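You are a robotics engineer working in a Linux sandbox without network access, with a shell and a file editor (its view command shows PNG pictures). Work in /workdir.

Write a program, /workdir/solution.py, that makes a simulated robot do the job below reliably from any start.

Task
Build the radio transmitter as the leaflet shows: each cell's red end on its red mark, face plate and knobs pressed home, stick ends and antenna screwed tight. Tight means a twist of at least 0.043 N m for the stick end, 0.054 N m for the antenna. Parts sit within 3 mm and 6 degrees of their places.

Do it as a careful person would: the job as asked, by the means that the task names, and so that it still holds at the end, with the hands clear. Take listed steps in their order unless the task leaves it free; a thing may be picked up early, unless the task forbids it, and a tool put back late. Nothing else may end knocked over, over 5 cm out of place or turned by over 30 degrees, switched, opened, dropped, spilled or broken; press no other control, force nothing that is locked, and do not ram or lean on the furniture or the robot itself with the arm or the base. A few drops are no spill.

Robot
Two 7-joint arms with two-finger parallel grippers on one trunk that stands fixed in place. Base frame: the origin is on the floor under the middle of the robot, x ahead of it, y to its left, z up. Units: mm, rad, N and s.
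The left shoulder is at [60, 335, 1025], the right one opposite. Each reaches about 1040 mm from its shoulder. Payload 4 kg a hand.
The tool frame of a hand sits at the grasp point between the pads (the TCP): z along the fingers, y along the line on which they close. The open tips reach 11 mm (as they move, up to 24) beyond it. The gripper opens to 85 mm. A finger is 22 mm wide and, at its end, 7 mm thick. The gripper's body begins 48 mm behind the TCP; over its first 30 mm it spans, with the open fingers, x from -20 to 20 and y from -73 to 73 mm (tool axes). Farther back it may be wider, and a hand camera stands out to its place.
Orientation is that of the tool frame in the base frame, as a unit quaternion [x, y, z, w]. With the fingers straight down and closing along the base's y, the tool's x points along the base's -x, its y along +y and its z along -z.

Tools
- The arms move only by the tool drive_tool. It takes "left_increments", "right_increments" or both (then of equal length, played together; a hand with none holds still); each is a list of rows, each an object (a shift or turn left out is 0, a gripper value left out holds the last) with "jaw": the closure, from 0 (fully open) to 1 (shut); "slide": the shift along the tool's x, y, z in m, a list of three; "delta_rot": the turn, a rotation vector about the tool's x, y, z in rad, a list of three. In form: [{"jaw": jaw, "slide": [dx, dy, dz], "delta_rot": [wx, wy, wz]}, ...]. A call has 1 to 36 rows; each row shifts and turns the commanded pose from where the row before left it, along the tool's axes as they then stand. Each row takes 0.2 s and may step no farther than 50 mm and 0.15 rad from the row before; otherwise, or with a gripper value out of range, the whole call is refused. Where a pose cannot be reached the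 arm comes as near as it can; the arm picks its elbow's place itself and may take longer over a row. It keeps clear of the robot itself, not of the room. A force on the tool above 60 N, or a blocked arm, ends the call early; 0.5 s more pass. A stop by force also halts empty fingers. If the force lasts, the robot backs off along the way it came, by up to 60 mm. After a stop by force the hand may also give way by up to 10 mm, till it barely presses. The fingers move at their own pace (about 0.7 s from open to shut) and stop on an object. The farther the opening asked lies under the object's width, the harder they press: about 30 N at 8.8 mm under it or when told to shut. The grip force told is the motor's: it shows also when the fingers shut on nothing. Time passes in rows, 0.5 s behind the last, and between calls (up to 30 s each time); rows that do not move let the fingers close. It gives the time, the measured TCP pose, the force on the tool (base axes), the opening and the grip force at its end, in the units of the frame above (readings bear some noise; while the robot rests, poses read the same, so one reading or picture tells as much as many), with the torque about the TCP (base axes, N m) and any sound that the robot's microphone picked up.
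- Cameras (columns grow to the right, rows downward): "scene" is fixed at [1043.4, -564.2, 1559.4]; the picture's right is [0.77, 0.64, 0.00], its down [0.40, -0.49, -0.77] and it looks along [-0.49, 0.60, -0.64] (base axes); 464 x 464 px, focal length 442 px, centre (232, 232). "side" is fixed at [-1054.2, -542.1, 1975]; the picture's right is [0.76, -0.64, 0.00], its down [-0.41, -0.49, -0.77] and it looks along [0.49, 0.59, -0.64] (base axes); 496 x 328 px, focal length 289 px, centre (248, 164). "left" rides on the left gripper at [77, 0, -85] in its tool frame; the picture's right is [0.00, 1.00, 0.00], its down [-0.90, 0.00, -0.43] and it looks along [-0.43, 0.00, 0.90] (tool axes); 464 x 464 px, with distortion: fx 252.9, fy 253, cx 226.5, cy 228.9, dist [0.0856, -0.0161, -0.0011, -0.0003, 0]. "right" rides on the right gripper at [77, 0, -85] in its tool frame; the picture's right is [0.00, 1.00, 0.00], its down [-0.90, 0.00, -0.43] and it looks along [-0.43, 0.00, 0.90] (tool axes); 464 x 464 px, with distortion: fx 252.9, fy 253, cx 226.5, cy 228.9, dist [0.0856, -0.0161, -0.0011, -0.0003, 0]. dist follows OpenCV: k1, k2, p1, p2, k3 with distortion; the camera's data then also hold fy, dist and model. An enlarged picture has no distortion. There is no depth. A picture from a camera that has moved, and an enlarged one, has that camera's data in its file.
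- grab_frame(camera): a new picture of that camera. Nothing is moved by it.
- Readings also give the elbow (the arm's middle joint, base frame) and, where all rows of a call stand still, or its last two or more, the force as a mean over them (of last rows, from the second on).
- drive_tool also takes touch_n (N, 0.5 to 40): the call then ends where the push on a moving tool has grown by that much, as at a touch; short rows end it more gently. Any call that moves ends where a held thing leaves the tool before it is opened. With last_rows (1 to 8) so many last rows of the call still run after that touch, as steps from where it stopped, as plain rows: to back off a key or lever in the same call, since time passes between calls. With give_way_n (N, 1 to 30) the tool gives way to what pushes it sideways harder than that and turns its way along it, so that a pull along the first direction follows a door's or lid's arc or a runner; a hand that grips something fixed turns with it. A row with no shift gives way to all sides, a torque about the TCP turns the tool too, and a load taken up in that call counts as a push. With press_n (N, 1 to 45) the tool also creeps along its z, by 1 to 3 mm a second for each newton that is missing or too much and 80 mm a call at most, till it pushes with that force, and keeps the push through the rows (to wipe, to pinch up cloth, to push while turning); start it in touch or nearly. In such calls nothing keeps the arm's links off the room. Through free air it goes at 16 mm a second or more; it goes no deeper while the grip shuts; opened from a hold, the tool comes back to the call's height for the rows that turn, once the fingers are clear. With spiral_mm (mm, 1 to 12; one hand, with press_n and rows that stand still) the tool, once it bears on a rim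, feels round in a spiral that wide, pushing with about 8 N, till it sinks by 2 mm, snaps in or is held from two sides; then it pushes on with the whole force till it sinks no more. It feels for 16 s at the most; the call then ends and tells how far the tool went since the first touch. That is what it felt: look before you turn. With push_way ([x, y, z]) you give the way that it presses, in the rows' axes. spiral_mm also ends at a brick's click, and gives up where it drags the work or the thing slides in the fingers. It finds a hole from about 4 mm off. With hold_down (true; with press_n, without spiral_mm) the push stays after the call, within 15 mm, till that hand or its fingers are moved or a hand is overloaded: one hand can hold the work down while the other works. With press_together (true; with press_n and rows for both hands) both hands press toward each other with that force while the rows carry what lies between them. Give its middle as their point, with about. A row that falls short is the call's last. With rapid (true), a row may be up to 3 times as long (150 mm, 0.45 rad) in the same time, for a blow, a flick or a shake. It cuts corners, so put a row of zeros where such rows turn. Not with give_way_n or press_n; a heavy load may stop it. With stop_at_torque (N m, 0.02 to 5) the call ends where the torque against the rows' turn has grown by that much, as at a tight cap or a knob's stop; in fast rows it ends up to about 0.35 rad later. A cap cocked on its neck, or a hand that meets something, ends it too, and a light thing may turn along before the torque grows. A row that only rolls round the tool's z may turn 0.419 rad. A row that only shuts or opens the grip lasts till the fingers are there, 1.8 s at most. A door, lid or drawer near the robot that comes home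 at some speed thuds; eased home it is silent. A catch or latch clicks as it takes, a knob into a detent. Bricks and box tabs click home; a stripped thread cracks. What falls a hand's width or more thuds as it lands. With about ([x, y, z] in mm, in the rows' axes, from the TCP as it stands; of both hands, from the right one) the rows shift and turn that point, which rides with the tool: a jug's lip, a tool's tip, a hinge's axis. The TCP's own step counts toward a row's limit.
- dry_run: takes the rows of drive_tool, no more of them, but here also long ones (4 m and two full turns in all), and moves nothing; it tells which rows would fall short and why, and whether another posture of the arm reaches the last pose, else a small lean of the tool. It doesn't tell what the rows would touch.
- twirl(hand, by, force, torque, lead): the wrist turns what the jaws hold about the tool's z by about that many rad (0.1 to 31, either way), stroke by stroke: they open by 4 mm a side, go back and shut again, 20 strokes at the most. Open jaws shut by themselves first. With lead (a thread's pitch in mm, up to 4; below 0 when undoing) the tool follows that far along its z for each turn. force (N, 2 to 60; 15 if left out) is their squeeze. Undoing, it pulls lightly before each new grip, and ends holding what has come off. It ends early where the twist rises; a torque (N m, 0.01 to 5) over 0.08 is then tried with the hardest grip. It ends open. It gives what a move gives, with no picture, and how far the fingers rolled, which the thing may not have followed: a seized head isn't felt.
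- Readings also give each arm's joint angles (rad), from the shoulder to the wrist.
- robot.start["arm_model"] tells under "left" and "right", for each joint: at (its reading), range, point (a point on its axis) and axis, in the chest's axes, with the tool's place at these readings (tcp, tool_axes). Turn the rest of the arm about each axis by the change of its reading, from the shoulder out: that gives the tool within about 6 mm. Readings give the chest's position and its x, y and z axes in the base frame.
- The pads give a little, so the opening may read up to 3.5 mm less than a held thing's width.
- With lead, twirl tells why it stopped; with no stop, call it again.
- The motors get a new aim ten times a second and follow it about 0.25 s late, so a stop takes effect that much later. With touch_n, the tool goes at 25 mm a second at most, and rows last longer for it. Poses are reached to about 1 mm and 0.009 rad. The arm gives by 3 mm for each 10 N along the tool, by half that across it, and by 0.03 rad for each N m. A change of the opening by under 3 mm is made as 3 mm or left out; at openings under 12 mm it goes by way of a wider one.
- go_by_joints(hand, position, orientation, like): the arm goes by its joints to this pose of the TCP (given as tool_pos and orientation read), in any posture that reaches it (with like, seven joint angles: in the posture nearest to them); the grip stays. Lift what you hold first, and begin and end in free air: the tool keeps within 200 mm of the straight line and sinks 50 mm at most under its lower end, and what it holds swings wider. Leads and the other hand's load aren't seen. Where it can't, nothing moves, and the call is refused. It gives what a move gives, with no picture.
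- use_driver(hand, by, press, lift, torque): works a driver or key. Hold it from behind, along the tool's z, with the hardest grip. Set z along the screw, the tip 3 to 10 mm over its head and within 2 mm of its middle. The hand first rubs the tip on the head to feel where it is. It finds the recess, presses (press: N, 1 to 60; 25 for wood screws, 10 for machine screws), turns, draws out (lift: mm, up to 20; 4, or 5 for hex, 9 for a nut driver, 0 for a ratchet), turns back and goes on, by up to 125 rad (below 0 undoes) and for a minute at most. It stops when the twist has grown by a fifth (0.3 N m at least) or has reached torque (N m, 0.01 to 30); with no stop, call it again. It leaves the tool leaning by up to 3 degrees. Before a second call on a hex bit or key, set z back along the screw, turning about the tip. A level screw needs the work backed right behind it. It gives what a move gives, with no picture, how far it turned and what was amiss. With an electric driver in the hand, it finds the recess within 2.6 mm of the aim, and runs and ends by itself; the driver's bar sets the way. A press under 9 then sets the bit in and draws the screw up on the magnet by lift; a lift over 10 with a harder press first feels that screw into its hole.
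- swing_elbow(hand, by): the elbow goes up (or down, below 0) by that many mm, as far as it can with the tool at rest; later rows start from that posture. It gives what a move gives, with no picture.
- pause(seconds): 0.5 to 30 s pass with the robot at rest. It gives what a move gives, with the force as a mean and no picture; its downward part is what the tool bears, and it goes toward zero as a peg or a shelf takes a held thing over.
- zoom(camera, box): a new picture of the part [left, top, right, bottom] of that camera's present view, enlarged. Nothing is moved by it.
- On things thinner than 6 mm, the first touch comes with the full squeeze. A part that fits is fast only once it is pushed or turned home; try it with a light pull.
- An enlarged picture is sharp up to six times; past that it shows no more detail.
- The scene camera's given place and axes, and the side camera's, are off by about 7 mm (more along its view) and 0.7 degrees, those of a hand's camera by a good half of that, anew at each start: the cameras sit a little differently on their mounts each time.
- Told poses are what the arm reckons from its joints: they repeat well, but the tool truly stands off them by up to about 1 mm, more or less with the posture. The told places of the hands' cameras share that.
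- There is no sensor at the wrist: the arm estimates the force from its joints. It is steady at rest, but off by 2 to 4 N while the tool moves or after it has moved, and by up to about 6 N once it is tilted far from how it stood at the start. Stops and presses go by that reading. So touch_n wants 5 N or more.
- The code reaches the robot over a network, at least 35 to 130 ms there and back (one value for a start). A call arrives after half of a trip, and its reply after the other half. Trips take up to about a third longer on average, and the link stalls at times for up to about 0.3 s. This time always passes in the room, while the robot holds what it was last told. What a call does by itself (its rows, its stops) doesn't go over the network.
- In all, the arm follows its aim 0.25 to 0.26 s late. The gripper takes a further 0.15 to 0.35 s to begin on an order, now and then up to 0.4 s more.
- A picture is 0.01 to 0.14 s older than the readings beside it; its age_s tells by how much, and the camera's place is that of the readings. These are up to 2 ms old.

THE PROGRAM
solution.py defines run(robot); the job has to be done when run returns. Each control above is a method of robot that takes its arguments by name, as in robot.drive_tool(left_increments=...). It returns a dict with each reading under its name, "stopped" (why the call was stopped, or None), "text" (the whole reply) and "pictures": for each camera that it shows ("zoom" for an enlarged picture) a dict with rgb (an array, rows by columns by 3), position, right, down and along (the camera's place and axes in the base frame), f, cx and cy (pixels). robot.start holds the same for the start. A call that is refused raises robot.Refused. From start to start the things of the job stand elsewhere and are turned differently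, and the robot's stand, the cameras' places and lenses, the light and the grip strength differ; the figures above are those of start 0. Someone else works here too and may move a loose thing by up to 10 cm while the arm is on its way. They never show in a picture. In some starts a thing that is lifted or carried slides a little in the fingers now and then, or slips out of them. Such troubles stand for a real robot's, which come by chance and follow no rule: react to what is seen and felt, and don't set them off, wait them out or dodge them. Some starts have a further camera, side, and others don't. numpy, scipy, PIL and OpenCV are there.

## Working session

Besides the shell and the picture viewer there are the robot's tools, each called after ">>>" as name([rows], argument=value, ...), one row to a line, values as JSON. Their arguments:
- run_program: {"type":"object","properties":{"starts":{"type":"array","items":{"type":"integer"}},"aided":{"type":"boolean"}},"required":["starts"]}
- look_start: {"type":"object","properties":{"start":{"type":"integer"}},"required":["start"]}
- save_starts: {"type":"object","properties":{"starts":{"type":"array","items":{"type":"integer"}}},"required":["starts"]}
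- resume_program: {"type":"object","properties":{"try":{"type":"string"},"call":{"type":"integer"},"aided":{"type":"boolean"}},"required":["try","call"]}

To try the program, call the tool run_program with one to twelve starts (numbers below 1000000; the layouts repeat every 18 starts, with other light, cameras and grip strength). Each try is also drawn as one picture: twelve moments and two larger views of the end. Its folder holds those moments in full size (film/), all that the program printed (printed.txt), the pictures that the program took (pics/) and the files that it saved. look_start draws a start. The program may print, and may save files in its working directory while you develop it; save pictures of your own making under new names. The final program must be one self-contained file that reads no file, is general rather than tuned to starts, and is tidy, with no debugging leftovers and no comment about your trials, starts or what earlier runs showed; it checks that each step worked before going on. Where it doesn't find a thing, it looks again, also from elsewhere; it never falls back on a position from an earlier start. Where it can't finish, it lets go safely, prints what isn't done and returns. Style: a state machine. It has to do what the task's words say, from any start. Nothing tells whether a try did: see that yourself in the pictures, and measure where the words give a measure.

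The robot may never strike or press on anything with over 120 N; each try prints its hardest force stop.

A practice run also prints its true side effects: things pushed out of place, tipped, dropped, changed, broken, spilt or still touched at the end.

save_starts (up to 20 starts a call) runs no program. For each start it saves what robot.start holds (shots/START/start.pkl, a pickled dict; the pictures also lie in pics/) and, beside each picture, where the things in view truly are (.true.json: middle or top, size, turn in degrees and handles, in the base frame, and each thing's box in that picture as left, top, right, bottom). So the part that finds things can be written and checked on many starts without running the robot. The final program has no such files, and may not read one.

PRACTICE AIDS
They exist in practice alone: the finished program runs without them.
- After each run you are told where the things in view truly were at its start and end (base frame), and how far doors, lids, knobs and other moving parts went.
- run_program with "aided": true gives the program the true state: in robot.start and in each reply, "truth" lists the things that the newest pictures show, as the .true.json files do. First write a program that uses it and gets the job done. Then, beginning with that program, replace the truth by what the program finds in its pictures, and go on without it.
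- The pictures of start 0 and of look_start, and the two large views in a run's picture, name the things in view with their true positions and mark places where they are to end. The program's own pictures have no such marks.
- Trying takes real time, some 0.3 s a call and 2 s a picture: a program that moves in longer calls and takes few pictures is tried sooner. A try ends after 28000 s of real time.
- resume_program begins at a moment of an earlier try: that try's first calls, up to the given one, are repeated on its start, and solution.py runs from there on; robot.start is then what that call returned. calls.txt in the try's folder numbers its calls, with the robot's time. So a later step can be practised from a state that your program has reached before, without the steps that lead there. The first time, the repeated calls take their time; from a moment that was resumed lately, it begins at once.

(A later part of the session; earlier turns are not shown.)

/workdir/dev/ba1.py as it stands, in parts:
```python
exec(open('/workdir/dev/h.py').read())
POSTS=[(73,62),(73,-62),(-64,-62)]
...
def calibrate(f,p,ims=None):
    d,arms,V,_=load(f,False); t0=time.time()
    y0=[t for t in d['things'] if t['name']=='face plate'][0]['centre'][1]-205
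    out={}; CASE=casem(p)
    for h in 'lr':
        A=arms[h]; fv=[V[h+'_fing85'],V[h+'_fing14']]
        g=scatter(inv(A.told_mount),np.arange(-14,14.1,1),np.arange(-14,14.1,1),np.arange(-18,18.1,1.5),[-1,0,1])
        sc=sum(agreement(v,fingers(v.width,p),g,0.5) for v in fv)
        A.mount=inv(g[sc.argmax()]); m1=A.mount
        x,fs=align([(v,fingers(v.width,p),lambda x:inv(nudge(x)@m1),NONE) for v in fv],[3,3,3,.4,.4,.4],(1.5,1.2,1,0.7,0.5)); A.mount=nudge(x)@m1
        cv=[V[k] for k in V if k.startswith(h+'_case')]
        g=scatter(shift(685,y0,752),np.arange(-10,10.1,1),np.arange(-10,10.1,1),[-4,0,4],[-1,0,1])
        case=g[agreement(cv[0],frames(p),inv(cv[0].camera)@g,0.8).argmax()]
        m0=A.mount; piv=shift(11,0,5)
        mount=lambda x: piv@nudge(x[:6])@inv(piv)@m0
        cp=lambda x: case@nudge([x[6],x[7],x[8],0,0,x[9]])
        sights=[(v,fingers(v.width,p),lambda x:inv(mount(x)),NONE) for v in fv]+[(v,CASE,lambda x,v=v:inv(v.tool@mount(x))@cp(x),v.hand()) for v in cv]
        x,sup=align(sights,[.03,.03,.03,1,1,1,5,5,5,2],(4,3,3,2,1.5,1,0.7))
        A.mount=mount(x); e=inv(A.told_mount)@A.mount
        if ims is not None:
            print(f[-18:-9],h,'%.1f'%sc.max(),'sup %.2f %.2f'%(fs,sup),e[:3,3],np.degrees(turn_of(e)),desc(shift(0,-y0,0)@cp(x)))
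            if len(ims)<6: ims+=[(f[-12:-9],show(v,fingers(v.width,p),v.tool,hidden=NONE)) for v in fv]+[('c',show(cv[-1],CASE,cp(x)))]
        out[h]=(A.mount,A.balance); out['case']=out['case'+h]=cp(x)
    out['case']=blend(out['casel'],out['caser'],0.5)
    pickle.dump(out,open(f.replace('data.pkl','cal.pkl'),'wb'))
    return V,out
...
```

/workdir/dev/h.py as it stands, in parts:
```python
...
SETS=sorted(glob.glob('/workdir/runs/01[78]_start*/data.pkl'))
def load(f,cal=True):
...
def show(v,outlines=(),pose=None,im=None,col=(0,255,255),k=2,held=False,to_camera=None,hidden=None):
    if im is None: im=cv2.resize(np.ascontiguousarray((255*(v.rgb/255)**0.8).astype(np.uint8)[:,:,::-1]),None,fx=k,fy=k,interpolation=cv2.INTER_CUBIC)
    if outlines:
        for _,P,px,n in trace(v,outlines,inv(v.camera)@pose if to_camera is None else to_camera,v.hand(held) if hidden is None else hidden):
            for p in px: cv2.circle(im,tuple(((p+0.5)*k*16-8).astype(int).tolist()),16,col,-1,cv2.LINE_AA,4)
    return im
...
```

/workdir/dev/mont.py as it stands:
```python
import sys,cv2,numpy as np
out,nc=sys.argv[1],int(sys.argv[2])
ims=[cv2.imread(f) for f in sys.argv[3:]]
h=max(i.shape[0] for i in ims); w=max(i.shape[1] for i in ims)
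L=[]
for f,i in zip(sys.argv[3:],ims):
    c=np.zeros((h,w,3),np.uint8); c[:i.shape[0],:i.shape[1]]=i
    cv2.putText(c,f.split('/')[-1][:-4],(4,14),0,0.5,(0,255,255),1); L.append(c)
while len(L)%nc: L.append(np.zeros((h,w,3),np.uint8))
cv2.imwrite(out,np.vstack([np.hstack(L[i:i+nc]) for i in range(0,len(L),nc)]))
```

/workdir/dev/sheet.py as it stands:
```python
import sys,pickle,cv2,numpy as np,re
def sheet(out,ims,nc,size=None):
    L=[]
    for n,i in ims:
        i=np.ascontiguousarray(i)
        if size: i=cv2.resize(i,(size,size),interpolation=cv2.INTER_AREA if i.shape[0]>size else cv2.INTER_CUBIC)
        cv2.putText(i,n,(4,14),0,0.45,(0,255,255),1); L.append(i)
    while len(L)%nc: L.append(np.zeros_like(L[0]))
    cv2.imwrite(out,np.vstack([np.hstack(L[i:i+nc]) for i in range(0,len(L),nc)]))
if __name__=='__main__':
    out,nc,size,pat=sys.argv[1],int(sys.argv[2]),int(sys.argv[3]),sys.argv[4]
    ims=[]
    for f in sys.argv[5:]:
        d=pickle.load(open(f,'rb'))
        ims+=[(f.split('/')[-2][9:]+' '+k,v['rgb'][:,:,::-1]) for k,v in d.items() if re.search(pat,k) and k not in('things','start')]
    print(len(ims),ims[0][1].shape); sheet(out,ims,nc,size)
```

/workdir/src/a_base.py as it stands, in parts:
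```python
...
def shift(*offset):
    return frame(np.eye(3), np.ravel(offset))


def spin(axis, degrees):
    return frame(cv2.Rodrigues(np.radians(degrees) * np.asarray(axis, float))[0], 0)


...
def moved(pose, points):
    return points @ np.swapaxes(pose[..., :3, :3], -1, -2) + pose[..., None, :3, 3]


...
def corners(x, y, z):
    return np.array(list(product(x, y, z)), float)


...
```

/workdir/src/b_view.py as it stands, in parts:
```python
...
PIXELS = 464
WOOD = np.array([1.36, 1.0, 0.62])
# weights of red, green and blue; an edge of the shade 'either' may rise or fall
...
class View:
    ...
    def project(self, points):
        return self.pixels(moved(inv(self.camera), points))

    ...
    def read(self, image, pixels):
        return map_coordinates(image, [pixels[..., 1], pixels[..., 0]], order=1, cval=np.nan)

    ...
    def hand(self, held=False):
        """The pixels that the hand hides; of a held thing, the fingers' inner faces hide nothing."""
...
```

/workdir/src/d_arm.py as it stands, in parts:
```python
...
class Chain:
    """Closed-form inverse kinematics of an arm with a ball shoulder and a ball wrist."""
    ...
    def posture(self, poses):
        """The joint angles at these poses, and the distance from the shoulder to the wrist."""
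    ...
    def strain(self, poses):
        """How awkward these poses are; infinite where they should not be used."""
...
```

```bash
cd /workdir; python - <<'EOF'
import pickle
p=pickle.load(open('/workdir/dev/p1.pkl','rb')); p['ft']=2.85; p['fs']=0
for k in('fz','pz','cz'): p[k]-=1
pickle.dump(p,open('/workdir/dev/p1.pkl','wb'))
EOF
python dev/ba1.py 0 x | cut -c1-12,60-; cat > dev/t4.py <<'EOF'
exec(open('/workdir/dev/h.py').read())
H={}
for f in SETS:
    d,arms,V,case=load(f); c=pickle.load(open(f.replace('data.pkl','cal.pkl'),'rb'))
    pts=moved(case,np.vstack([corners(np.arange(-150,110,6),[-104,-100,100,104],[0]),corners([-125,-115,-105,105,110],np.arange(-100,100,6),[0])]))
    for h in 'lr':
        S=[]
        for k,v in V.items():
            if k.startswith(h+'_case'):
                px=v.project(pts); ok=v.read(v.hand(),px)<0.5
                S.append(np.stack([v.read(v.rgb[...,i],px[ok]) for i in range(3)],1))
        m=np.nanmedian(np.vstack(S),0); print(m,m/m[1],end=' | ')
        arms[h].balance=(WOOD/m).astype(np.float32); c[h]=(c[h][0],arms[h].balance)
    print(); pickle.dump(c,open(f.replace('data.pkl','cal.pkl'),'wb'))
    for k,v in V.items():
        kind=k.split('_')[0][:-1] if v.thing else k[2:6] if 'case' in k else None
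        if kind is None: continue
        rgb=cv2.GaussianBlur(v.rgb,(0,0),0.7)*v.arm.balance
        if v.thing: rgb=rgb[150:314,150:314]
        hsv=cv2.cvtColor(rgb.astype(np.float32),cv2.COLOR_RGB2HSV).reshape(-1,3); hsv=hsv[hsv[:,2]>0.2]
        H[kind]=H.get(kind,0)+np.histogram2d(hsv[:,1],(hsv[:,0]+40)%360,bins=(100,300),range=((0,1),(0,300)))[0]
ims=[]
for k,h in H.items():
    im=cv2.applyColorMap((np.clip(np.log10(h+1)/4,0,1)*255).astype(np.uint8)[::-1],cv2.COLORMAP_INFERNO); im=cv2.resize(im,(750,250),interpolation=cv2.INTER_NEAREST)
    for a in range(-20,260,20): cv2.putText(im,str(a),(int((a+40)*2.5)-5,245),0,0.35,(255,255,255)); im[::6,int((a+40)*2.5)]=160
    for s in(.2,.4,.6,.8): im[int(250*(1-s)),::6]=160
    ims.append((k,im))
sheet('v/a.png',ims,2)
EOF
python dev/t4.py
```

```text
7_start12 l 0.    0.08] [684.95  -1.   750.29] yaw -0.1 tilt 0.0
7_start12 r 0.07 -0.18] [685.93   0.29 750.74] yaw 0.0 tilt 0.0
17_start7 l 25 0.18] [685.79   0.02 751.2 ] yaw -0.1 tilt 0.0
17_start7 r 0.43 -0.33] [686.22  -0.4  751.46] yaw -0.0 tilt 0.0
8_start20 l 0.01 -0.31] [686.13   0.54 750.69] yaw 0.0 tilt 0.0
8_start20 r 05 0.21] [686.26  -0.5  751.69] yaw -0.2 tilt 0.0
8_start21 l 0.02] [684.65  -1.29 750.53] yaw -0.1 tilt 0.0
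8_start21 r 0.15  0.58] [685.76  -0.47 750.55] yaw -0.2 tilt 0.0
8_start23 l 0.25  0.03] [685.78  -0.84 749.85] yaw -0.1 tilt 0.0
8_start23 r    0.02] [685.71   0.32 750.7 ] yaw -0.1 tilt 0.0
8_start24 l 0.47  0.13] [685.17  -1.45 749.97] yaw -0.3 tilt 0.0
8_start24 r 0.42 -0.01] [685.92   1.36 750.45] yaw 0.0 tilt 0.0
8_start26 l 0.31 -0.17] [684.33   0.38 748.85] yaw 0.0 tilt 0.0
8_start26 r 0.53 -0.49] [684.48   0.83 750.2 ] yaw 0.1 tilt 0.0
8_start27 l 31 0.3 ] [684.79  -1.41 750.83] yaw -0.2 tilt 0.0
8_start27 r 0.01 -0.17] [685.88  -1.16 750.53] yaw -0.2 tilt 0.0
8_start29 l 0.01 -0.33] [685.84   0.16 751.33] yaw 0.0 tilt 0.0
8_start29 r 0.08 -0.2 ] [685.39   2.32 751.15] yaw 0.5 tilt 0.0
8_start31 l 0.02  0.63] [684.52  -0.16 749.75] yaw -0.1 tilt 0.0
8_start31 r 0.22  0.  ] [685.55  -0.12 751.48] yaw -0.1 tilt 0.0
[134.75 102.58  67.22] [1.31 1.   0.66] | [155.42 114.94  77.59] [1.35 1.   0.68] | 
[112.23  82.21  50.86] [1.37 1.   0.62] | [119.    85.38  53.71] [1.39 1.   0.63] | 
[116.68  91.99  63.18] [1.27 1.   0.69] | [123.12  95.05  61.02] [1.3  1.   0.64] | 
[111.26  83.71  53.39] [1.33 1.   0.64] | [142.65 114.88  78.16] [1.24 1.   0.68] | 
[124.96 100.89  68.31] [1.24 1.   0.68] | [138.78 107.32  69.28] [1.29 1.   0.65] | 
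[166.9  131.9   94.12] [1.27 1.   0.71] | [154.36 127.28  89.63] [1.21 1.   0.7 ] | 
[117.68  85.02  53.93] [1.38 1.   0.63] | [125.38  95.03  62.86] [1.32 1.   0.66] | 
[144.4  112.92  78.88] [1.28 1.   0.7 ] | [137.93 108.98  73.27] [1.27 1.   0.67] | 
[115.04  90.27  60.19] [1.27 1.   0.67] | [115.14  88.74  58.44] [1.3  1.   0.66] | 
[120.83  90.7   58.04] [1.33 1.   0.64] | [136.37 101.74  66.12] [1.34 1.   0.65] | 
```

View /workdir/v/a.png

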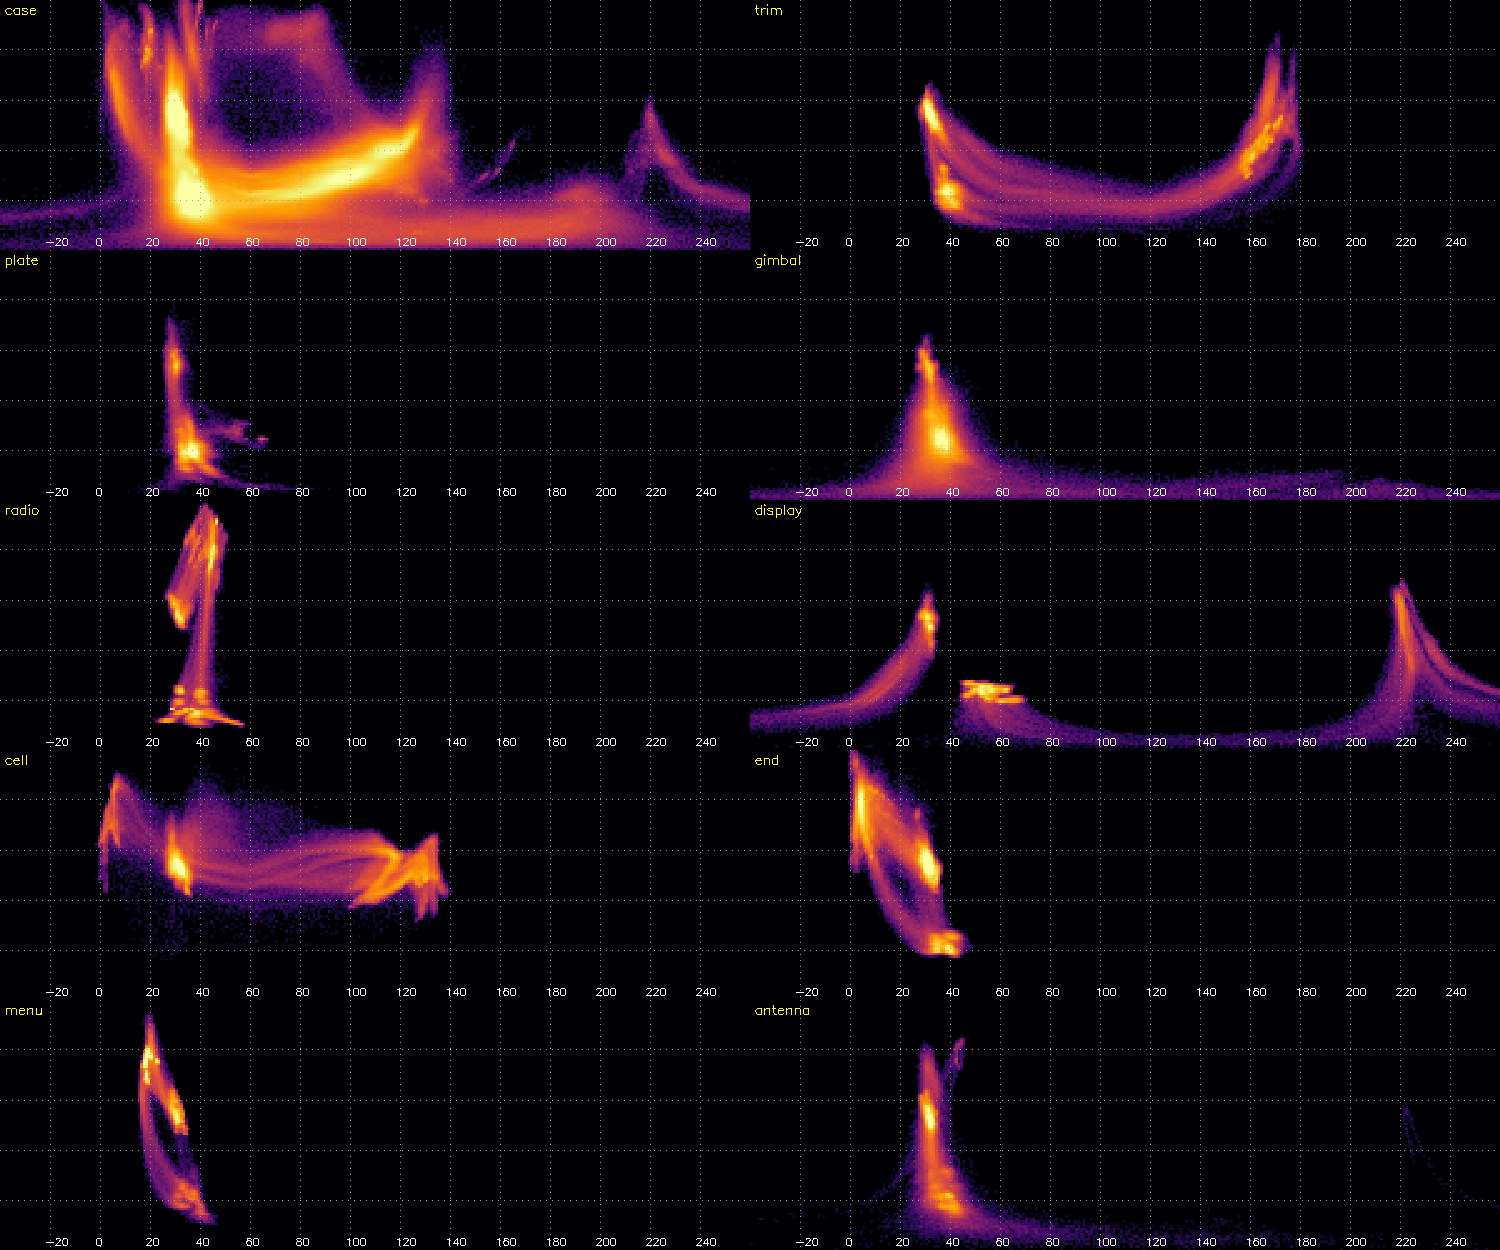

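```bash
cd /workdir; python - <<'EOF'
import pickle,re
p=pickle.load(open('/workdir/dev/p1.pkl','rb')); p['ft']=4.2; pickle.dump(p,open('/workdir/dev/p1.pkl','wb'))
s=open('/workdir/src/b_view.py').read()
s=s.replace("[1.36, 1.0, 0.62]","[1.265, 1.0, 0.72]")
s=re.sub(r"COLOURS = \{.*?\}","""COLOURS = {'red': (-2, 17, 0.36), 'orange': (17, 8, 0.5), 'yellow': (47, 13, 0.6), 'green': (125, 40, 0.25),
           'teal': (183, 32, 0.2), 'blue': (227, 25, 0.33)}""",s,flags=re.S)
open('/workdir/src/b_view.py','w').write(s)
EOF
python dev/ba1.py 0 x >/dev/null; python dev/t4.py > /dev/null
cat > dev/t5.py <<'EOF'
exec(open('/workdir/dev/h.py').read())
d,arms,V,case=load(SETS[2]); ims=[]
xs=np.arange(300,-200,-1.5); ys=np.arange(100,-450,-1.5)
def ortho(v,z):
    P=moved(case,corners(xs,ys,[z])); px=v.project(P).astype(np.float32).reshape(len(xs),len(ys),2)
    ok=cv2.remap(1-v.hand(),px[...,0],px[...,1],0)
    return cv2.remap(v.rgb,px[...,0],px[...,1],1),ok
zs=np.arange(-16,130,3); C=[]
for z in zs:
    O=[ortho(V[k],z) for k in('r_ov0','r_ov1','r_ov2','l_ov2')]
    G=[cv2.GaussianBlur(o.mean(2),(0,0),0.8)-cv2.GaussianBlur(o.mean(2),(0,0),3) for o,_ in O]; num=0; den=0
    for i in range(4):
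        for j in range(i):
            w=cv2.erode(O[i][1]*O[j][1],np.ones((9,9))); b=lambda a:cv2.GaussianBlur(a,(0,0),5)
            num=num+b(G[i]*G[j]*w); den=den+b((G[i]**2+G[j]**2)/2*w)
    C.append(num/(den+1.0))
C=np.array(C); Zm=zs[C.argmax(0)].astype(float); Zm[C.max(0)<0.6]=-16
im=cv2.applyColorMap(((Zm+16)/146*255).astype(np.uint8),cv2.COLORMAP_TURBO); im=cv2.resize(im,None,fx=2,fy=2,interpolation=0)
for i in range(10,len(xs),22):
    for j in range(10,len(ys),22):
        if Zm[i,j]>-16: cv2.putText(im,str(int(Zm[i,j])),(2*j-8,2*i+4),0,0.4,(255,255,255))
o=cv2.resize(ortho(V['r_ov0'],0)[0].astype(np.uint8)[:,:,::-1],None,fx=2,fy=2)
for a in range(-200,301,50): cv2.putText(im,str(a),(0,int((300-a)/0.75)),0,0.4,(0,255,255))
for a in range(-450,101,50): cv2.putText(im,str(a),(int((100-a)/0.75),660),0,0.4,(0,255,255))
cv2.imwrite('v/a.png',np.hstack([im,o]))
L=[]
for f,k in((1,'radio0_2'),(2,'gimbal0_0'),(4,'gimbal0_1'),(0,'antenna0_1')):
    v=load(SETS[f])[2][k]; L.append((k,show(v)))
sheet('v/b.png',L,4,450)
EOF
python dev/t5.py
```

```text
(no output)
```

View /workdir/v/a.png

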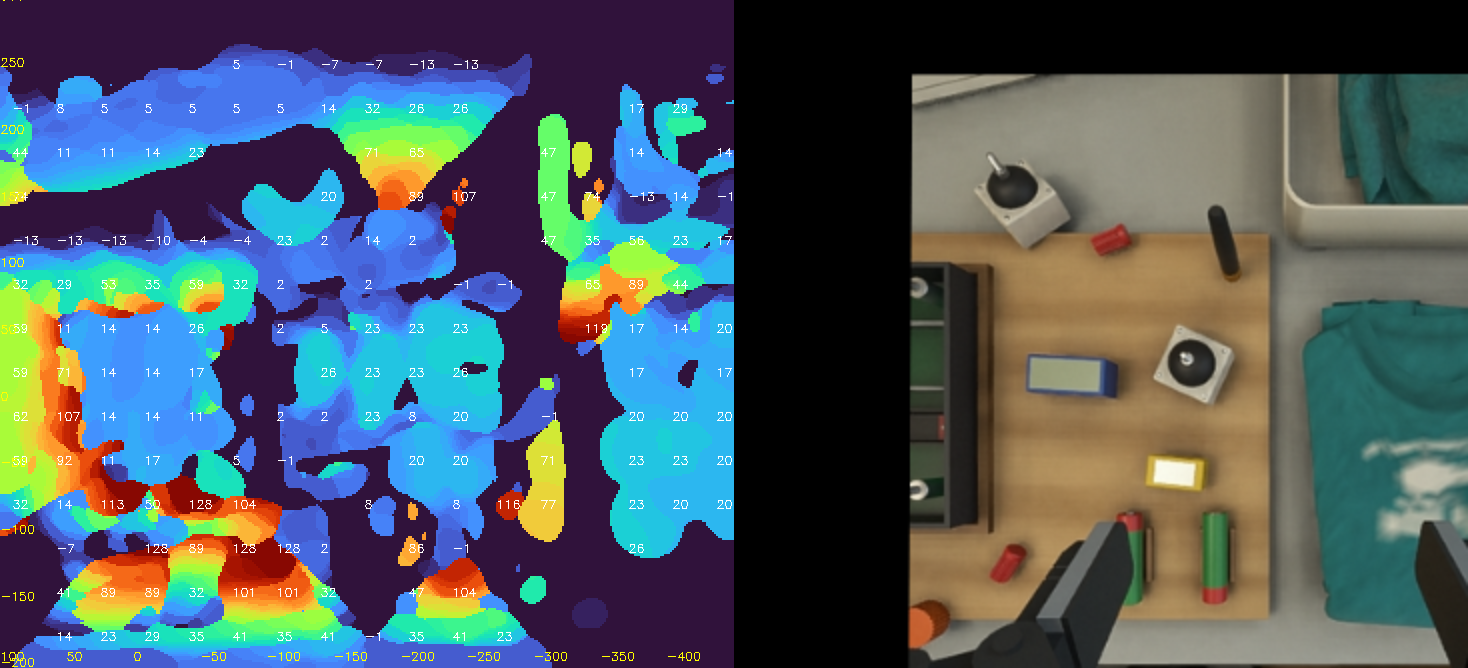

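View /workdir/v/b.png

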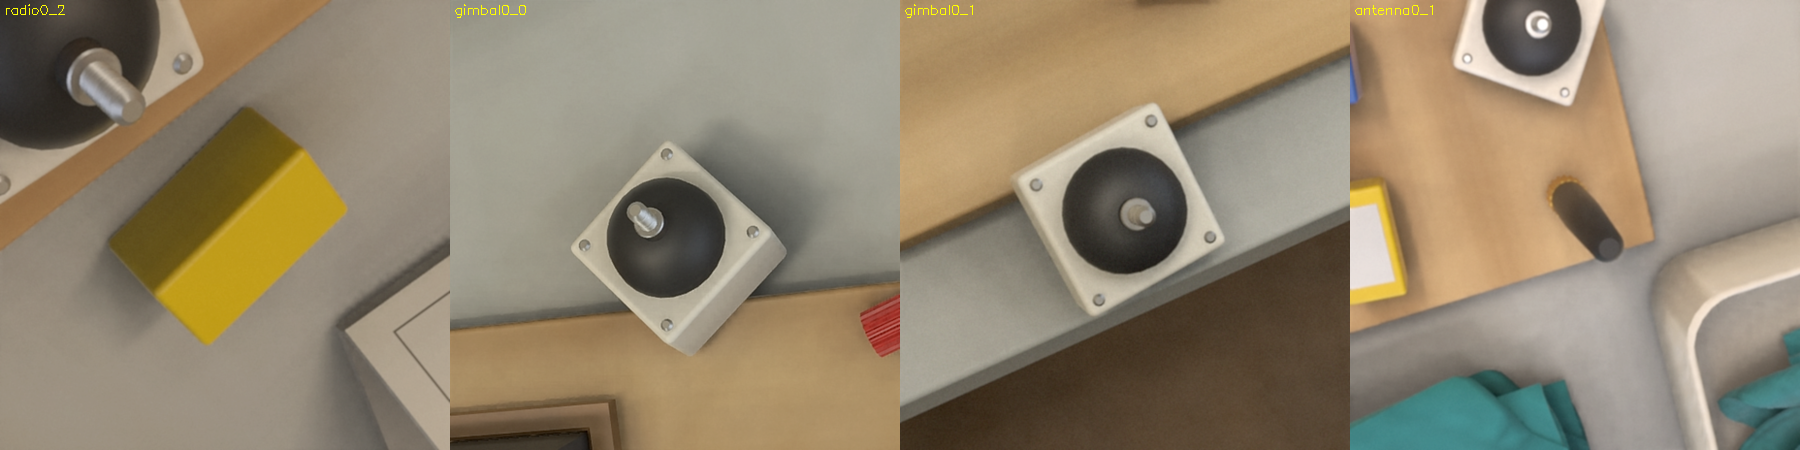

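```bash
cd /workdir; ls runs/016_start0 | head -20; for r in 011 014 016; do echo == $r; f=$(ls runs/${r}_start0/*.py 2>/dev/null | head -1); [ -n "$f" ] && cat $f | cut -c1-220; done; python - <<'EOF'
exec(open('/workdir/dev/h.py').read())
st=pickle.load(open('shots/0/start.pkl','rb'))
c=Chain(st['arm_model']['left'],st['chest position']); print(c.upper,c.fore,c.hand)
for P in ((759,-55,800),(759,45,800),(715,0,835),(840,60,790),(780,-227+454,800)):
  for lean in (0,12,25):
    h=np.degrees(np.arctan2(P[1]-335,P[0]-60))
    ps=np.array([shift(P)@spin(Z,h+a)@spin(Y,-lean)@spin(Z,180)@spin(Y,180) for a in range(-180,180,20)])
    print(P,lean,' '.join('%.1f'%s if s<9 else ' - ' for s in c.strain(ps)),c.posture(ps)[0][9,4:])
EOF
```

```text
calls.txt
film
film.png
k0.pkl
k0.png
k1.pkl
k1.png
k2.pkl
k2.png
k3.pkl
k3.png
k4.pkl
k4.png
k5.pkl
k5.png
log.txt
pics
printed.txt
solution.py
== 011
import sys; sys.path.insert(0,'/workdir/dev')
from ex import *
def run(robot):
    log=open('log.txt','w')
    L,R=Ex(robot,'left',log),Ex(robot,'right',log)
    Rg=tool(-180+60,20,60)
    def pose(P,zb,Rr):
        c=np.array([P[0],P[1],zb+18.]); return c-(ext(15)-6)*Rr[:,2]
    R.go(pose([699.7,-190.7],752,Rg)+[0,0,60],Rg); R.fine(pose([699.7,-190.7],752,Rg)+[0,0,20],Rg); R.go(pose([699.7,-190.7],752,Rg),step=10); R.jaw(0); R.zoom_at(R.p+R.R@[0,0,20],70,'u0'); R.up(100); R.truth('stick end'
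    S=[715.4,-52]
    R.go(pose(S,850,Rg)); R.fine(pose(S,814,Rg),Rg); R.zoom_at(R.p+R.R@[0,0,20],70,'u1'); R.truth('stick'); R.down(16,step=1,f=5); R.truth('stick'); R.zoom_at(R.p+R.R@[0,0,20],70,'u2')
    L.aim([*S,810],300,tool(90,60,-70),12); L.zoom_at([*S,815],60,'u3')
    R.follow([R.cmd]*3,press_n=4,push_way=(R.R.T@[0,0,-1]).tolist(),tag='press'); R.cmd=R.p,R.R;  L.zoom_at([*S,815],60,'u4')
    arc(R,S,-100,press_n=4,push_way=(R.R.T@[0,0,-1]).tolist(),tag='turn'); R.truth('stick end'); L.zoom_at([*S,815],60,'u5')
== 014
import sys; sys.path.insert(0,'/workdir/dev')
from ex import *
def run(robot):
    log=open('log.txt','w')
    L,R=Ex(robot,'left',log),Ex(robot,'right',log)
    S=np.array([715.5,-52.,0])
    def pose(P,zb,Rr):
        c=np.array([P[0],P[1],zb+18.]); return c-(ext(15)-6)*Rr[:,2]
    def turn(deg,**kw):
        y=R.R; arc(R,S,deg,tag='turn',**kw); print('turned',np.degrees(rotvec(R.R@y.T))[2].round(1),kw,file=log)
    Rg=tool(-180+70,20,70)
    R.jaw(23)
    for tq in (0.03,0.06,0.06,0.1):
        R.fine(pose(S,802,Rg),Rg); turn(-110,stop_at_torque=tq)
    for tq in (0.06,0.1,0.15,0.2,0.3,None,None,None):
        R.fine(pose(S,802,Rg),Rg); R.jaw(0)
        turn(-110,**({'stop_at_torque':tq} if tq else {})); R.truth('stick end'); R.jaw(23)
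== 016
import sys; sys.path.insert(0,'/workdir/dev')
from ex import *
def run(robot):
    log=open('log.txt','w')
    L,R=Ex(robot,'left',log),Ex(robot,'right',log)
    def pose(P,z,Rr,w): return np.array([P[0],P[1],z])-(ext(w)-6)*Rr[:,2]
    def grab(A,P,z,Rg,w):
        A.go([*A.cmd[0][:2],920]); A.go([*P,920],Rg,jaw=1-(w+12)/85); A.fine(pose(P,z,Rg,w)+[0,0,25],Rg); A.go(pose(P,z,Rg,w),step=10); A.jaw(0); A.up(100)
    def press(A,name,fs):
        for f in fs:
            A.follow([A.cmd]*5,press_n=f,push_way=(A.R.T@[0,0,-1]).tolist(),tag='press%d'%f); A.cmd=A.p,A.R; A.truth(name)
    L.go([450,380,1000],tool(150))
    Rg=tool(-150,10,30); grab(R,[565,22],765,Rg,27)
    S=[620,-66]; R.go(pose(S,860,Rg,27)); R.fine(pose(S,803+13,Rg,27),Rg); R.zoom_at(R.p+R.R@[0,0,20],70,'k0'); R.truth('menu'); R.down(18,step=1,f=5); R.truth('menu'); press(R,'menu',(6,10,15,20,26)); R.jaw(36); R.up(60
    Rg=tool(-180+75,25,75); grab(R,[780,-277],775,Rg,13); R.truth('antenna')
    S=[759,-6]; R.go(pose(S,880,Rg,13)); R.fine(pose(S,804+23,Rg,13),Rg); R.zoom_at(R.p+R.R@[0,0,20],90,'k1'); R.truth('antenna'); R.down(18,step=1,f=5); R.truth('antenna')
    L.aim([*S,810],330,tool(90,60,-60),12); L.zoom_at([*S,825],130,'k2')
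    press(R,'antenna',(4,))
    arc(R,S,-100,press_n=4,push_way=(R.R.T@[0,0,-1]).tolist(),tag='turn'); R.truth('antenna'); L.zoom_at([*S,825],130,'k3')
    z=R.p[2]
    for i in range(23):
        R.jaw(22); arc(R,S,100,tag='back'); p=pose(S,0,Rg,13); p[2]=z-0.2*i; R.fine(p,Rg); R.jaw(0); arc(R,S,-100,tag='turn'); R.truth('antenna')
    R.jaw(22); L.zoom_at([*S,825],130,'k4'); L.zoom_at([*S,795],50,'k5');  R.truth('antenna')
420.82632997472956 314.39309788861465 309.50029079146276
(759, -55, 800) 0  -   -   -   -   -   -   -   -   -   -   -   -   -   -   -   -   -   -  [ 0.44  1.66 -0.  ]
(759, -55, 800) 12  -   -   -   -   -   -   -   -   -   -   -   -   -   -   -   -   -   -  [ 0.44  1.45 -0.  ]
(759, -55, 800) 25  -   -   -   -   -   -   -  0.5 0.0 0.0 0.0 0.4  -   -   -   -   -   -  [ 0.59  0.78 -0.28]
(759, 45, 800) 0  -   -   -   -   -   -   -   -   -   -   -   -   -   -   -   -   -   -  [ 0.44  1.67 -0.  ]
(759, 45, 800) 12  -   -   -   -   -   -   -  0.6 0.3 0.2 0.3 0.6  -   -   -   -   -   -  [ 0.48  1.13 -0.17]
(759, 45, 800) 25  -   -   -   -   -   -  0.3 0.0 0.0 0.0 0.0 0.0 0.3  -   -   -   -   -  [ 0.69  0.67 -0.41]
(715, 0, 835) 0  -   -   -   -   -   -   -   -   -   -   -   -   -   -   -   -   -   -  [ 0.44  1.72 -0.  ]
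(715, 0, 835) 12  -   -   -   -   -   -  0.7 0.2 0.0 0.0 0.0 0.2 0.7  -   -   -   -   -  [ 0.49  1.11 -0.2 ]
(715, 0, 835) 25  -   -   -   -   -   -  0.0 0.0 0.0 0.0 0.0 0.0 0.0  -   -   -   -   -  [ 0.69  0.68 -0.44]
(840, 60, 790) 0  -   -   -   -   -   -   -   -   -   -   -   -   -   -   -   -   -   -  [ 0.44  1.64 -0.  ]
(840, 60, 790) 12  -   -   -   -   -   -   -   -   -   -   -   -   -   -   -   -   -   -  [ 0.44  1.43 -0.  ]
(840, 60, 790) 25  -   -   -   -   -   -   -   -  0.5 0.2 0.4  -   -   -   -   -   -   -  [ 0.54  0.86 -0.2 ]
(780, 227, 800) 0  -   -   -   -   -   -   -   -   -   -   -   -   -   -   -   -   -   -  [ 0.43  1.59 -0.04]
(780, 227, 800) 12  -   -   -   -   -   -  0.4 0.0 0.0 0.0 0.0 0.0 0.3  -   -   -   -   -  [ 0.51  1.03 -0.23]
(780, 227, 800) 25  -   -   -   -   -  1.0 0.0 0.0 0.0 0.0 0.0 0.0 0.0 0.9  -   -   -   -  [ 0.76  0.61 -0.5 ]
```

```bash
cd /workdir; grep -v TRUE runs/016_start0/log.txt | grep -E "turn|press" | cut -c1-230 | head -36; echo; grep -v TRUE runs/015_start0/log.txt | grep -E "turn" | cut -c1-200 | head -20;  cat runs/015_start0/solution.py | cut -c1-250
```

```text
r press6 t 628.1 [617.5 -67.6 820.3] e [ 0.1  0.1 -0.1] [ 0.  -0.1  0.1] F [-4.  -1.   5.3] M [ 0.07 -0.19 -0.07] w 27.1 29.8 
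r press10 t 629.8 [617.5 -67.5 820.2] e [ 0.   0.1 -0.1] [ 0.  -0.1 -0.1] F [-5.7 -1.6 10. ] M [ 0.06 -0.17 -0.06] w 27.1 29.9 
r press15 t 631.5 [617.5 -67.5 820. ] e [ 0.   0.  -0.2] [0.1 0.  0. ] F [-7.3 -2.3 14.7] M [ 0.07 -0.13 -0.06] w 27.1 29.6 
r press20 t 633.2 [617.1 -67.3 818.6] e [-0.4  0.2 -1.4] [ 0.1 -0.1  0. ] F [-8.8 -3.4 19.8] M [-0.02 -0.01  0.09] w 27.1 30.4 
r press26 t 634.9 [618.9 -66.4 813.4] e [ 1.8  0.9 -5.2] [ 0.2 -0.3  0.1] F [-6.6 -1.1 22.1] M [ 0.   -0.15  0.16] w 27.1 29.3 
r press4 t 661.6 [757.3 -13.2 831. ] e [0.1 0.  0. ] [-0.  -0.   0.1] F [-2.7  0.   4.2] M [0.09 0.2  0.11] w 13.6 29.4 
r turn t 664.9 [751.5  -1.9 830.4] e [-0.7  1.2 -0.6] [ 0.2 -0.1  0.1] F [-2.5  3.2  4.7] M [-0.3  -0.23 -0.14] w 13.6 30.0 
r turn t 676.1 [751.6  -1.6 829. ] e [-0.2  1.  -1.4] [0.3 0.2 0.3] F [-2.8  3.2 -2.8] M [-0.12 -0.25 -0.08] w 13.6 29.9 
r turn t 688.2 [751.1  -1.6 829.8] e [-0.7  1.  -0.4] [ 0.1  0.  -0.2] F [-3.7  3.4 -1.5] M [-0.18 -0.14 -0.08] w 13.6 29.9 
r turn t 698.6 [752.1  -1.8 828.4] e [ 0.3  0.8 -1.6] [0.1 0.1 0.2] F [-2.9  3.4 -0.4] M [-0.22 -0.12 -0.23] w 13.6 29.7 
r turn t 709.0 [750.7  -1.  829. ] e [-1.1  1.6 -0.8] [ 0.3 -0.   0.1] F [-2.4  5.3 -2.4] M [-0.43 -0.12 -0.13] w 13.6 29.6 
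r turn t 719.6 [751.8  -1.9 829.2] e [-0.   0.7 -0.4] [0.1 0.  0.2] F [-2.5  4.  -0.6] M [-0.24  0.02  0.08] w 13.6 29.9 
r turn t 730.2 [751.8  -1.6 828.1] e [-0.   1.  -1.3] [-0.  0.  0.] F [-0.9  5.  -0.9] M [-0.39  0.08 -0.25] w 13.6 30.0 
r turn t 740.8 [751.6  -1.5 828.5] e [-0.2  1.1 -0.7] [0.1 0.4 0.3] F [-2.4  3.3  0. ] M [-0.16  0.01 -0.1 ] w 13.6 29.9 
r turn t 751.3 [751.2  -1.9 828.2] e [-0.6  0.7 -0.8] [0.1 0.1 0.2] F [-3.7  1.5 -2.8] M [ 0.11 -0.47  0.02] w 13.6 30.3 
r turn t 761.7 [751.5  -2.  827.7] e [-0.3  0.6 -1.1] [0.4 0.2 0.4] F [-2.1  3.6 -1.4] M [-0.22 -0.03 -0.21] w 13.6 30.4 
r turn t 773.4 [751.6  -1.8 828. ] e [-0.2  0.8 -0.6] [ 0.  -0.1  0.3] F [-2.8  2.2 -3.8] M [-0.24 -0.23  0.1 ] w 13.6 29.5 
r turn t 784.7 [751.8  -1.9 828.2] e [-0.   0.7 -0.2] [0.  0.2 0.5] F [-1.7  1.8 -0.5] M [ 0.05  0.02 -0.05] w 13.6 29.6 
r turn t 795.6 [751.7  -1.8 828. ] e [-0.1  0.8 -0.2] [-0.2  0.2  0.3] F [-1.3  2.6 -2.2] M [-0.05 -0.1  -0.11] w 13.6 29.8 
r turn t 805.8 [751.5  -1.6 827.4] e [-0.3  1.  -0.6] [0.  0.4 0.3] F [-3.3  2.6 -2.8] M [-0.26 -0.23  0.05] w 13.6 30.2 
r turn t 816.5 [752.8  -2.4 827.3] e [ 1.   0.2 -0.5] [-0.1  0.1 -0.1] F [-2.1  1.7 -1.3] M [-0.28  0.    0.  ] w 13.6 29.7 
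r turn t 827.2 [750.9  -1.6 827.6] e [-0.9  1.   0. ] [0.2 0.  0.3] F [-1.2  2.5 -2.2] M [-0.15  0.19  0.01] w 13.6 29.6 
r turn t 837.4 [751.   -1.4 827.3] e [-0.8  1.2 -0.1] [-0.1  0.1  0.4] F [-3.8  2.7  0. ] M [-0.27 -0.05  0.06] w 13.6 29.9 
r turn t 848.0 [752.2  -2.2 827.1] e [ 0.4  0.4 -0.1] [-0.2  0.2  0.3] F [-1.8  1.4 -1.8] M [-0.05 -0.16  0.01] w 13.6 29.7 
r turn t 859.1 [752.5  -2.3 826.5] e [ 0.7  0.3 -0.5] [-0.1  0.3  0.2] F [-1.1  1.2 -1.8] M [-0.06 -0.1  -0.14] w 13.6 29.4 
r turn t 870.6 [751.5  -2.  826.7] e [-0.3  0.6 -0.1] [-0.1 -0.4  0.3] F [-2.5  1.8 -2.1] M [-0.06 -0.16  0.1 ] w 13.6 29.6 
r turn t 881.1 [751.9  -1.9 826.7] e [0.1 0.7 0.1] [0.  0.3 0.1] F [-2.4  0.1 -2.1] M [-0.18 -0.12  0.11] w 13.6 30.2 
r turn t 891.7 [752.1  -2.  825.8] e [ 0.3  0.6 -0.6] [0.1 0.3 0.5] F [-2.4  2.8 -2.5] M [-0.25 -0.07  0.17] w 13.6 29.7 
r turn t 902.4 [751.6  -1.9 826.7] e [-0.2  0.7  0.5] [0.2 0.3 0.3] F [-2.6  4.1 -3.6] M [-0.32 -0.13 -0.08] w 13.6 29.8 
r turn t 912.8 [752.2  -2.1 826.1] e [0.4 0.5 0.1] [-0.2  0.5  0.6] F [-2.2  1.5 -1.1] M [-0.14  0.    0.05] w 13.6 29.9 

r turn t 481.0 [710.6 -48.1 837.5] e [-0.3  0.3  0.9] [-0.1 -0.2 -0.1] F [-1.8  1.9 -0.2] M [-0.18 -0.1  -0.19] w 14.7 30.1 
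turned -110.2 {}
r turn t 492.5 [710.5 -48.3 836.4] e [-0.4  0.1 -0.2] [ 0.   0.3 -0. ] F [-0.7  2.8 -1.1] M [-0.22  0.02 -0.28] w 14.7 29.6 
turned -109.8 {}
r turn t 503.6 [710.7 -47.2 837.2] e [-0.2  1.2  0.6] [-0.3  0.1 -0.2] F [-1.9  0.7 -0.6] M [-0.02 -0.23 -0.03] w 14.7 30.5 
turned -110.2 {}
r turn t 514.9 [710.5 -47.6 836.4] e [-0.4  0.8 -0.2] [-0.   0.2  0.2] F [-0.9  0.7 -1. ] M [ 0.01 -0.18 -0.14] w 14.7 29.7 
turned -110.1 {}
r turn t 526.1 [710.4 -48.1 836.1] e [-0.5  0.3 -0.5] [-0.   0.2  0.1] F [-1.   2.3 -0.6] M [ 0.01 -0.09 -0.17] w 14.7 30.2 
turned -110.1 {}
r turn t 537.2 [710.5 -48.3 836.4] e [-0.4  0.1 -0.2] [0.3 0.  0. ] F [-1.7  0.2 -0.4] M [ 0.14 -0.17  0.  ] w 14.7 29.9 
turned -110.0 {}
r turn t 548.5 [710.5 -48.2 837.3] e [-0.4  0.2  0.7] [ 0.1 -0.2 -0.1] F [-2.9  2.6  0.3] M [-0.13 -0.23  0.04] w 14.7 29.5 
turned -110.0 {}
r turn t 559.6 [711.5 -48.9 836.5] e [ 0.6 -0.5 -0.1] [ 0.   0.1 -0.3] F [-2.   1.6 -0.3] M [-0.18 -0.01 -0.12] w 14.5 30.5 
turned -109.9 {}
r turn t 570.9 [710.4 -47.6 837.6] e [-0.5  0.8  1. ] [-0.3 -0.2  0.1] F [-2.4  1.5 -0.5] M [-0.21 -0.14  0.03] w 14.7 30.1 
turned -110.0 {}
r turn t 582.2 [711.  -48.  836.6] e [ 0.1  0.4 -0. ] [ 0.1 -0.1  0.2] F [-1.9  2.2 -0.2] M [-0.25 -0.09 -0.21] w 14.7 30.1 
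turned -109.9 {}
import sys; sys.path.insert(0,'/workdir/dev')
from ex import *
def run(robot):
    log=open('log.txt','w')
    L,R=Ex(robot,'left',log),Ex(robot,'right',log)
    S=np.array([715.8,-52.5,0])
    def pose(P,zb,Rr):
        c=np.array([P[0],P[1],zb+18.]); return c-(ext(15)-6)*Rr[:,2]
    def turn(deg,**kw):
        y=R.R; arc(R,S,deg,tag='turn',**kw); print('turned',np.degrees(rotvec(R.R@y.T))[2].round(1),kw,file=log)
    Rg=tool(-180+70,20,70)
    for i in range(12):
        R.fine(pose(S,801,Rg),Rg); R.jaw(0); R.zoom_at(R.p+R.R@[0,0,20],40,f'a{i:02}')
        turn(-110); R.zoom_at(R.p+R.R@[0,0,20],40,f'b{i:02}'); R.jaw(23); R.truth('stick'); L.zoom_at([*S[:2],805],50,f'u{i:02}')
```

```bash
cd /workdir; python dev/mont.py v/a.png 4 runs/015_start0/{a00,b00,u00,u11}.png runs/016_start0/{k1,k4,k5,k0}.png; grep TRUE runs/015_start0/log.txt | grep "stick end" | grep -v "759\.0" | cut -c1-150 | head -12
```

```text
   TRUE {'name': 'stick end', 'centre': [716.0, -52.0, 812.0], 'yaw': -115.0, 'tilt': 0, 'foot_top_z': [800.0, 825.0]}
   TRUE {'name': 'stick end', 'centre': [716.0, -53.0, 812.0], 'yaw': 136.0, 'tilt': 0, 'foot_top_z': [800.0, 825.0]}
   TRUE {'name': 'stick end', 'centre': [716.0, -53.0, 812.0], 'yaw': 25.0, 'tilt': 0, 'foot_top_z': [799.0, 824.0]}
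   TRUE {'name': 'stick end', 'centre': [716.0, -53.0, 812.0], 'yaw': -85.0, 'tilt': 0, 'foot_top_z': [799.0, 824.0]}
   TRUE {'name': 'stick end', 'centre': [716.0, -53.0, 811.0], 'yaw': 165.0, 'tilt': 0, 'foot_top_z': [799.0, 824.0]}
   TRUE {'name': 'stick end', 'centre': [716.0, -53.0, 811.0], 'yaw': 56.0, 'tilt': 0, 'foot_top_z': [799.0, 824.0]}
   TRUE {'name': 'stick end', 'centre': [716.0, -53.0, 811.0], 'yaw': -54.0, 'tilt': 0, 'foot_top_z': [798.0, 823.0]}
   TRUE {'name': 'stick end', 'centre': [716.0, -53.0, 811.0], 'yaw': -164.0, 'tilt': 0, 'foot_top_z': [798.0, 823.0]}
   TRUE {'name': 'stick end', 'centre': [715.0, -52.0, 811.0], 'yaw': 147.0, 'tilt': 0, 'foot_top_z': [798.0, 823.0]}
   TRUE {'name': 'stick end', 'centre': [715.0, -52.0, 811.0], 'yaw': 147.0, 'tilt': 0, 'foot_top_z': [798.0, 823.0]}
   TRUE {'name': 'stick end', 'centre': [715.0, -53.0, 811.0], 'yaw': 147.0, 'tilt': 0, 'foot_top_z': [798.0, 823.0]}
   TRUE {'name': 'stick end', 'centre': [715.0, -52.0, 811.0], 'yaw': 147.0, 'tilt': 0, 'foot_top_z': [798.0, 823.0]}
```

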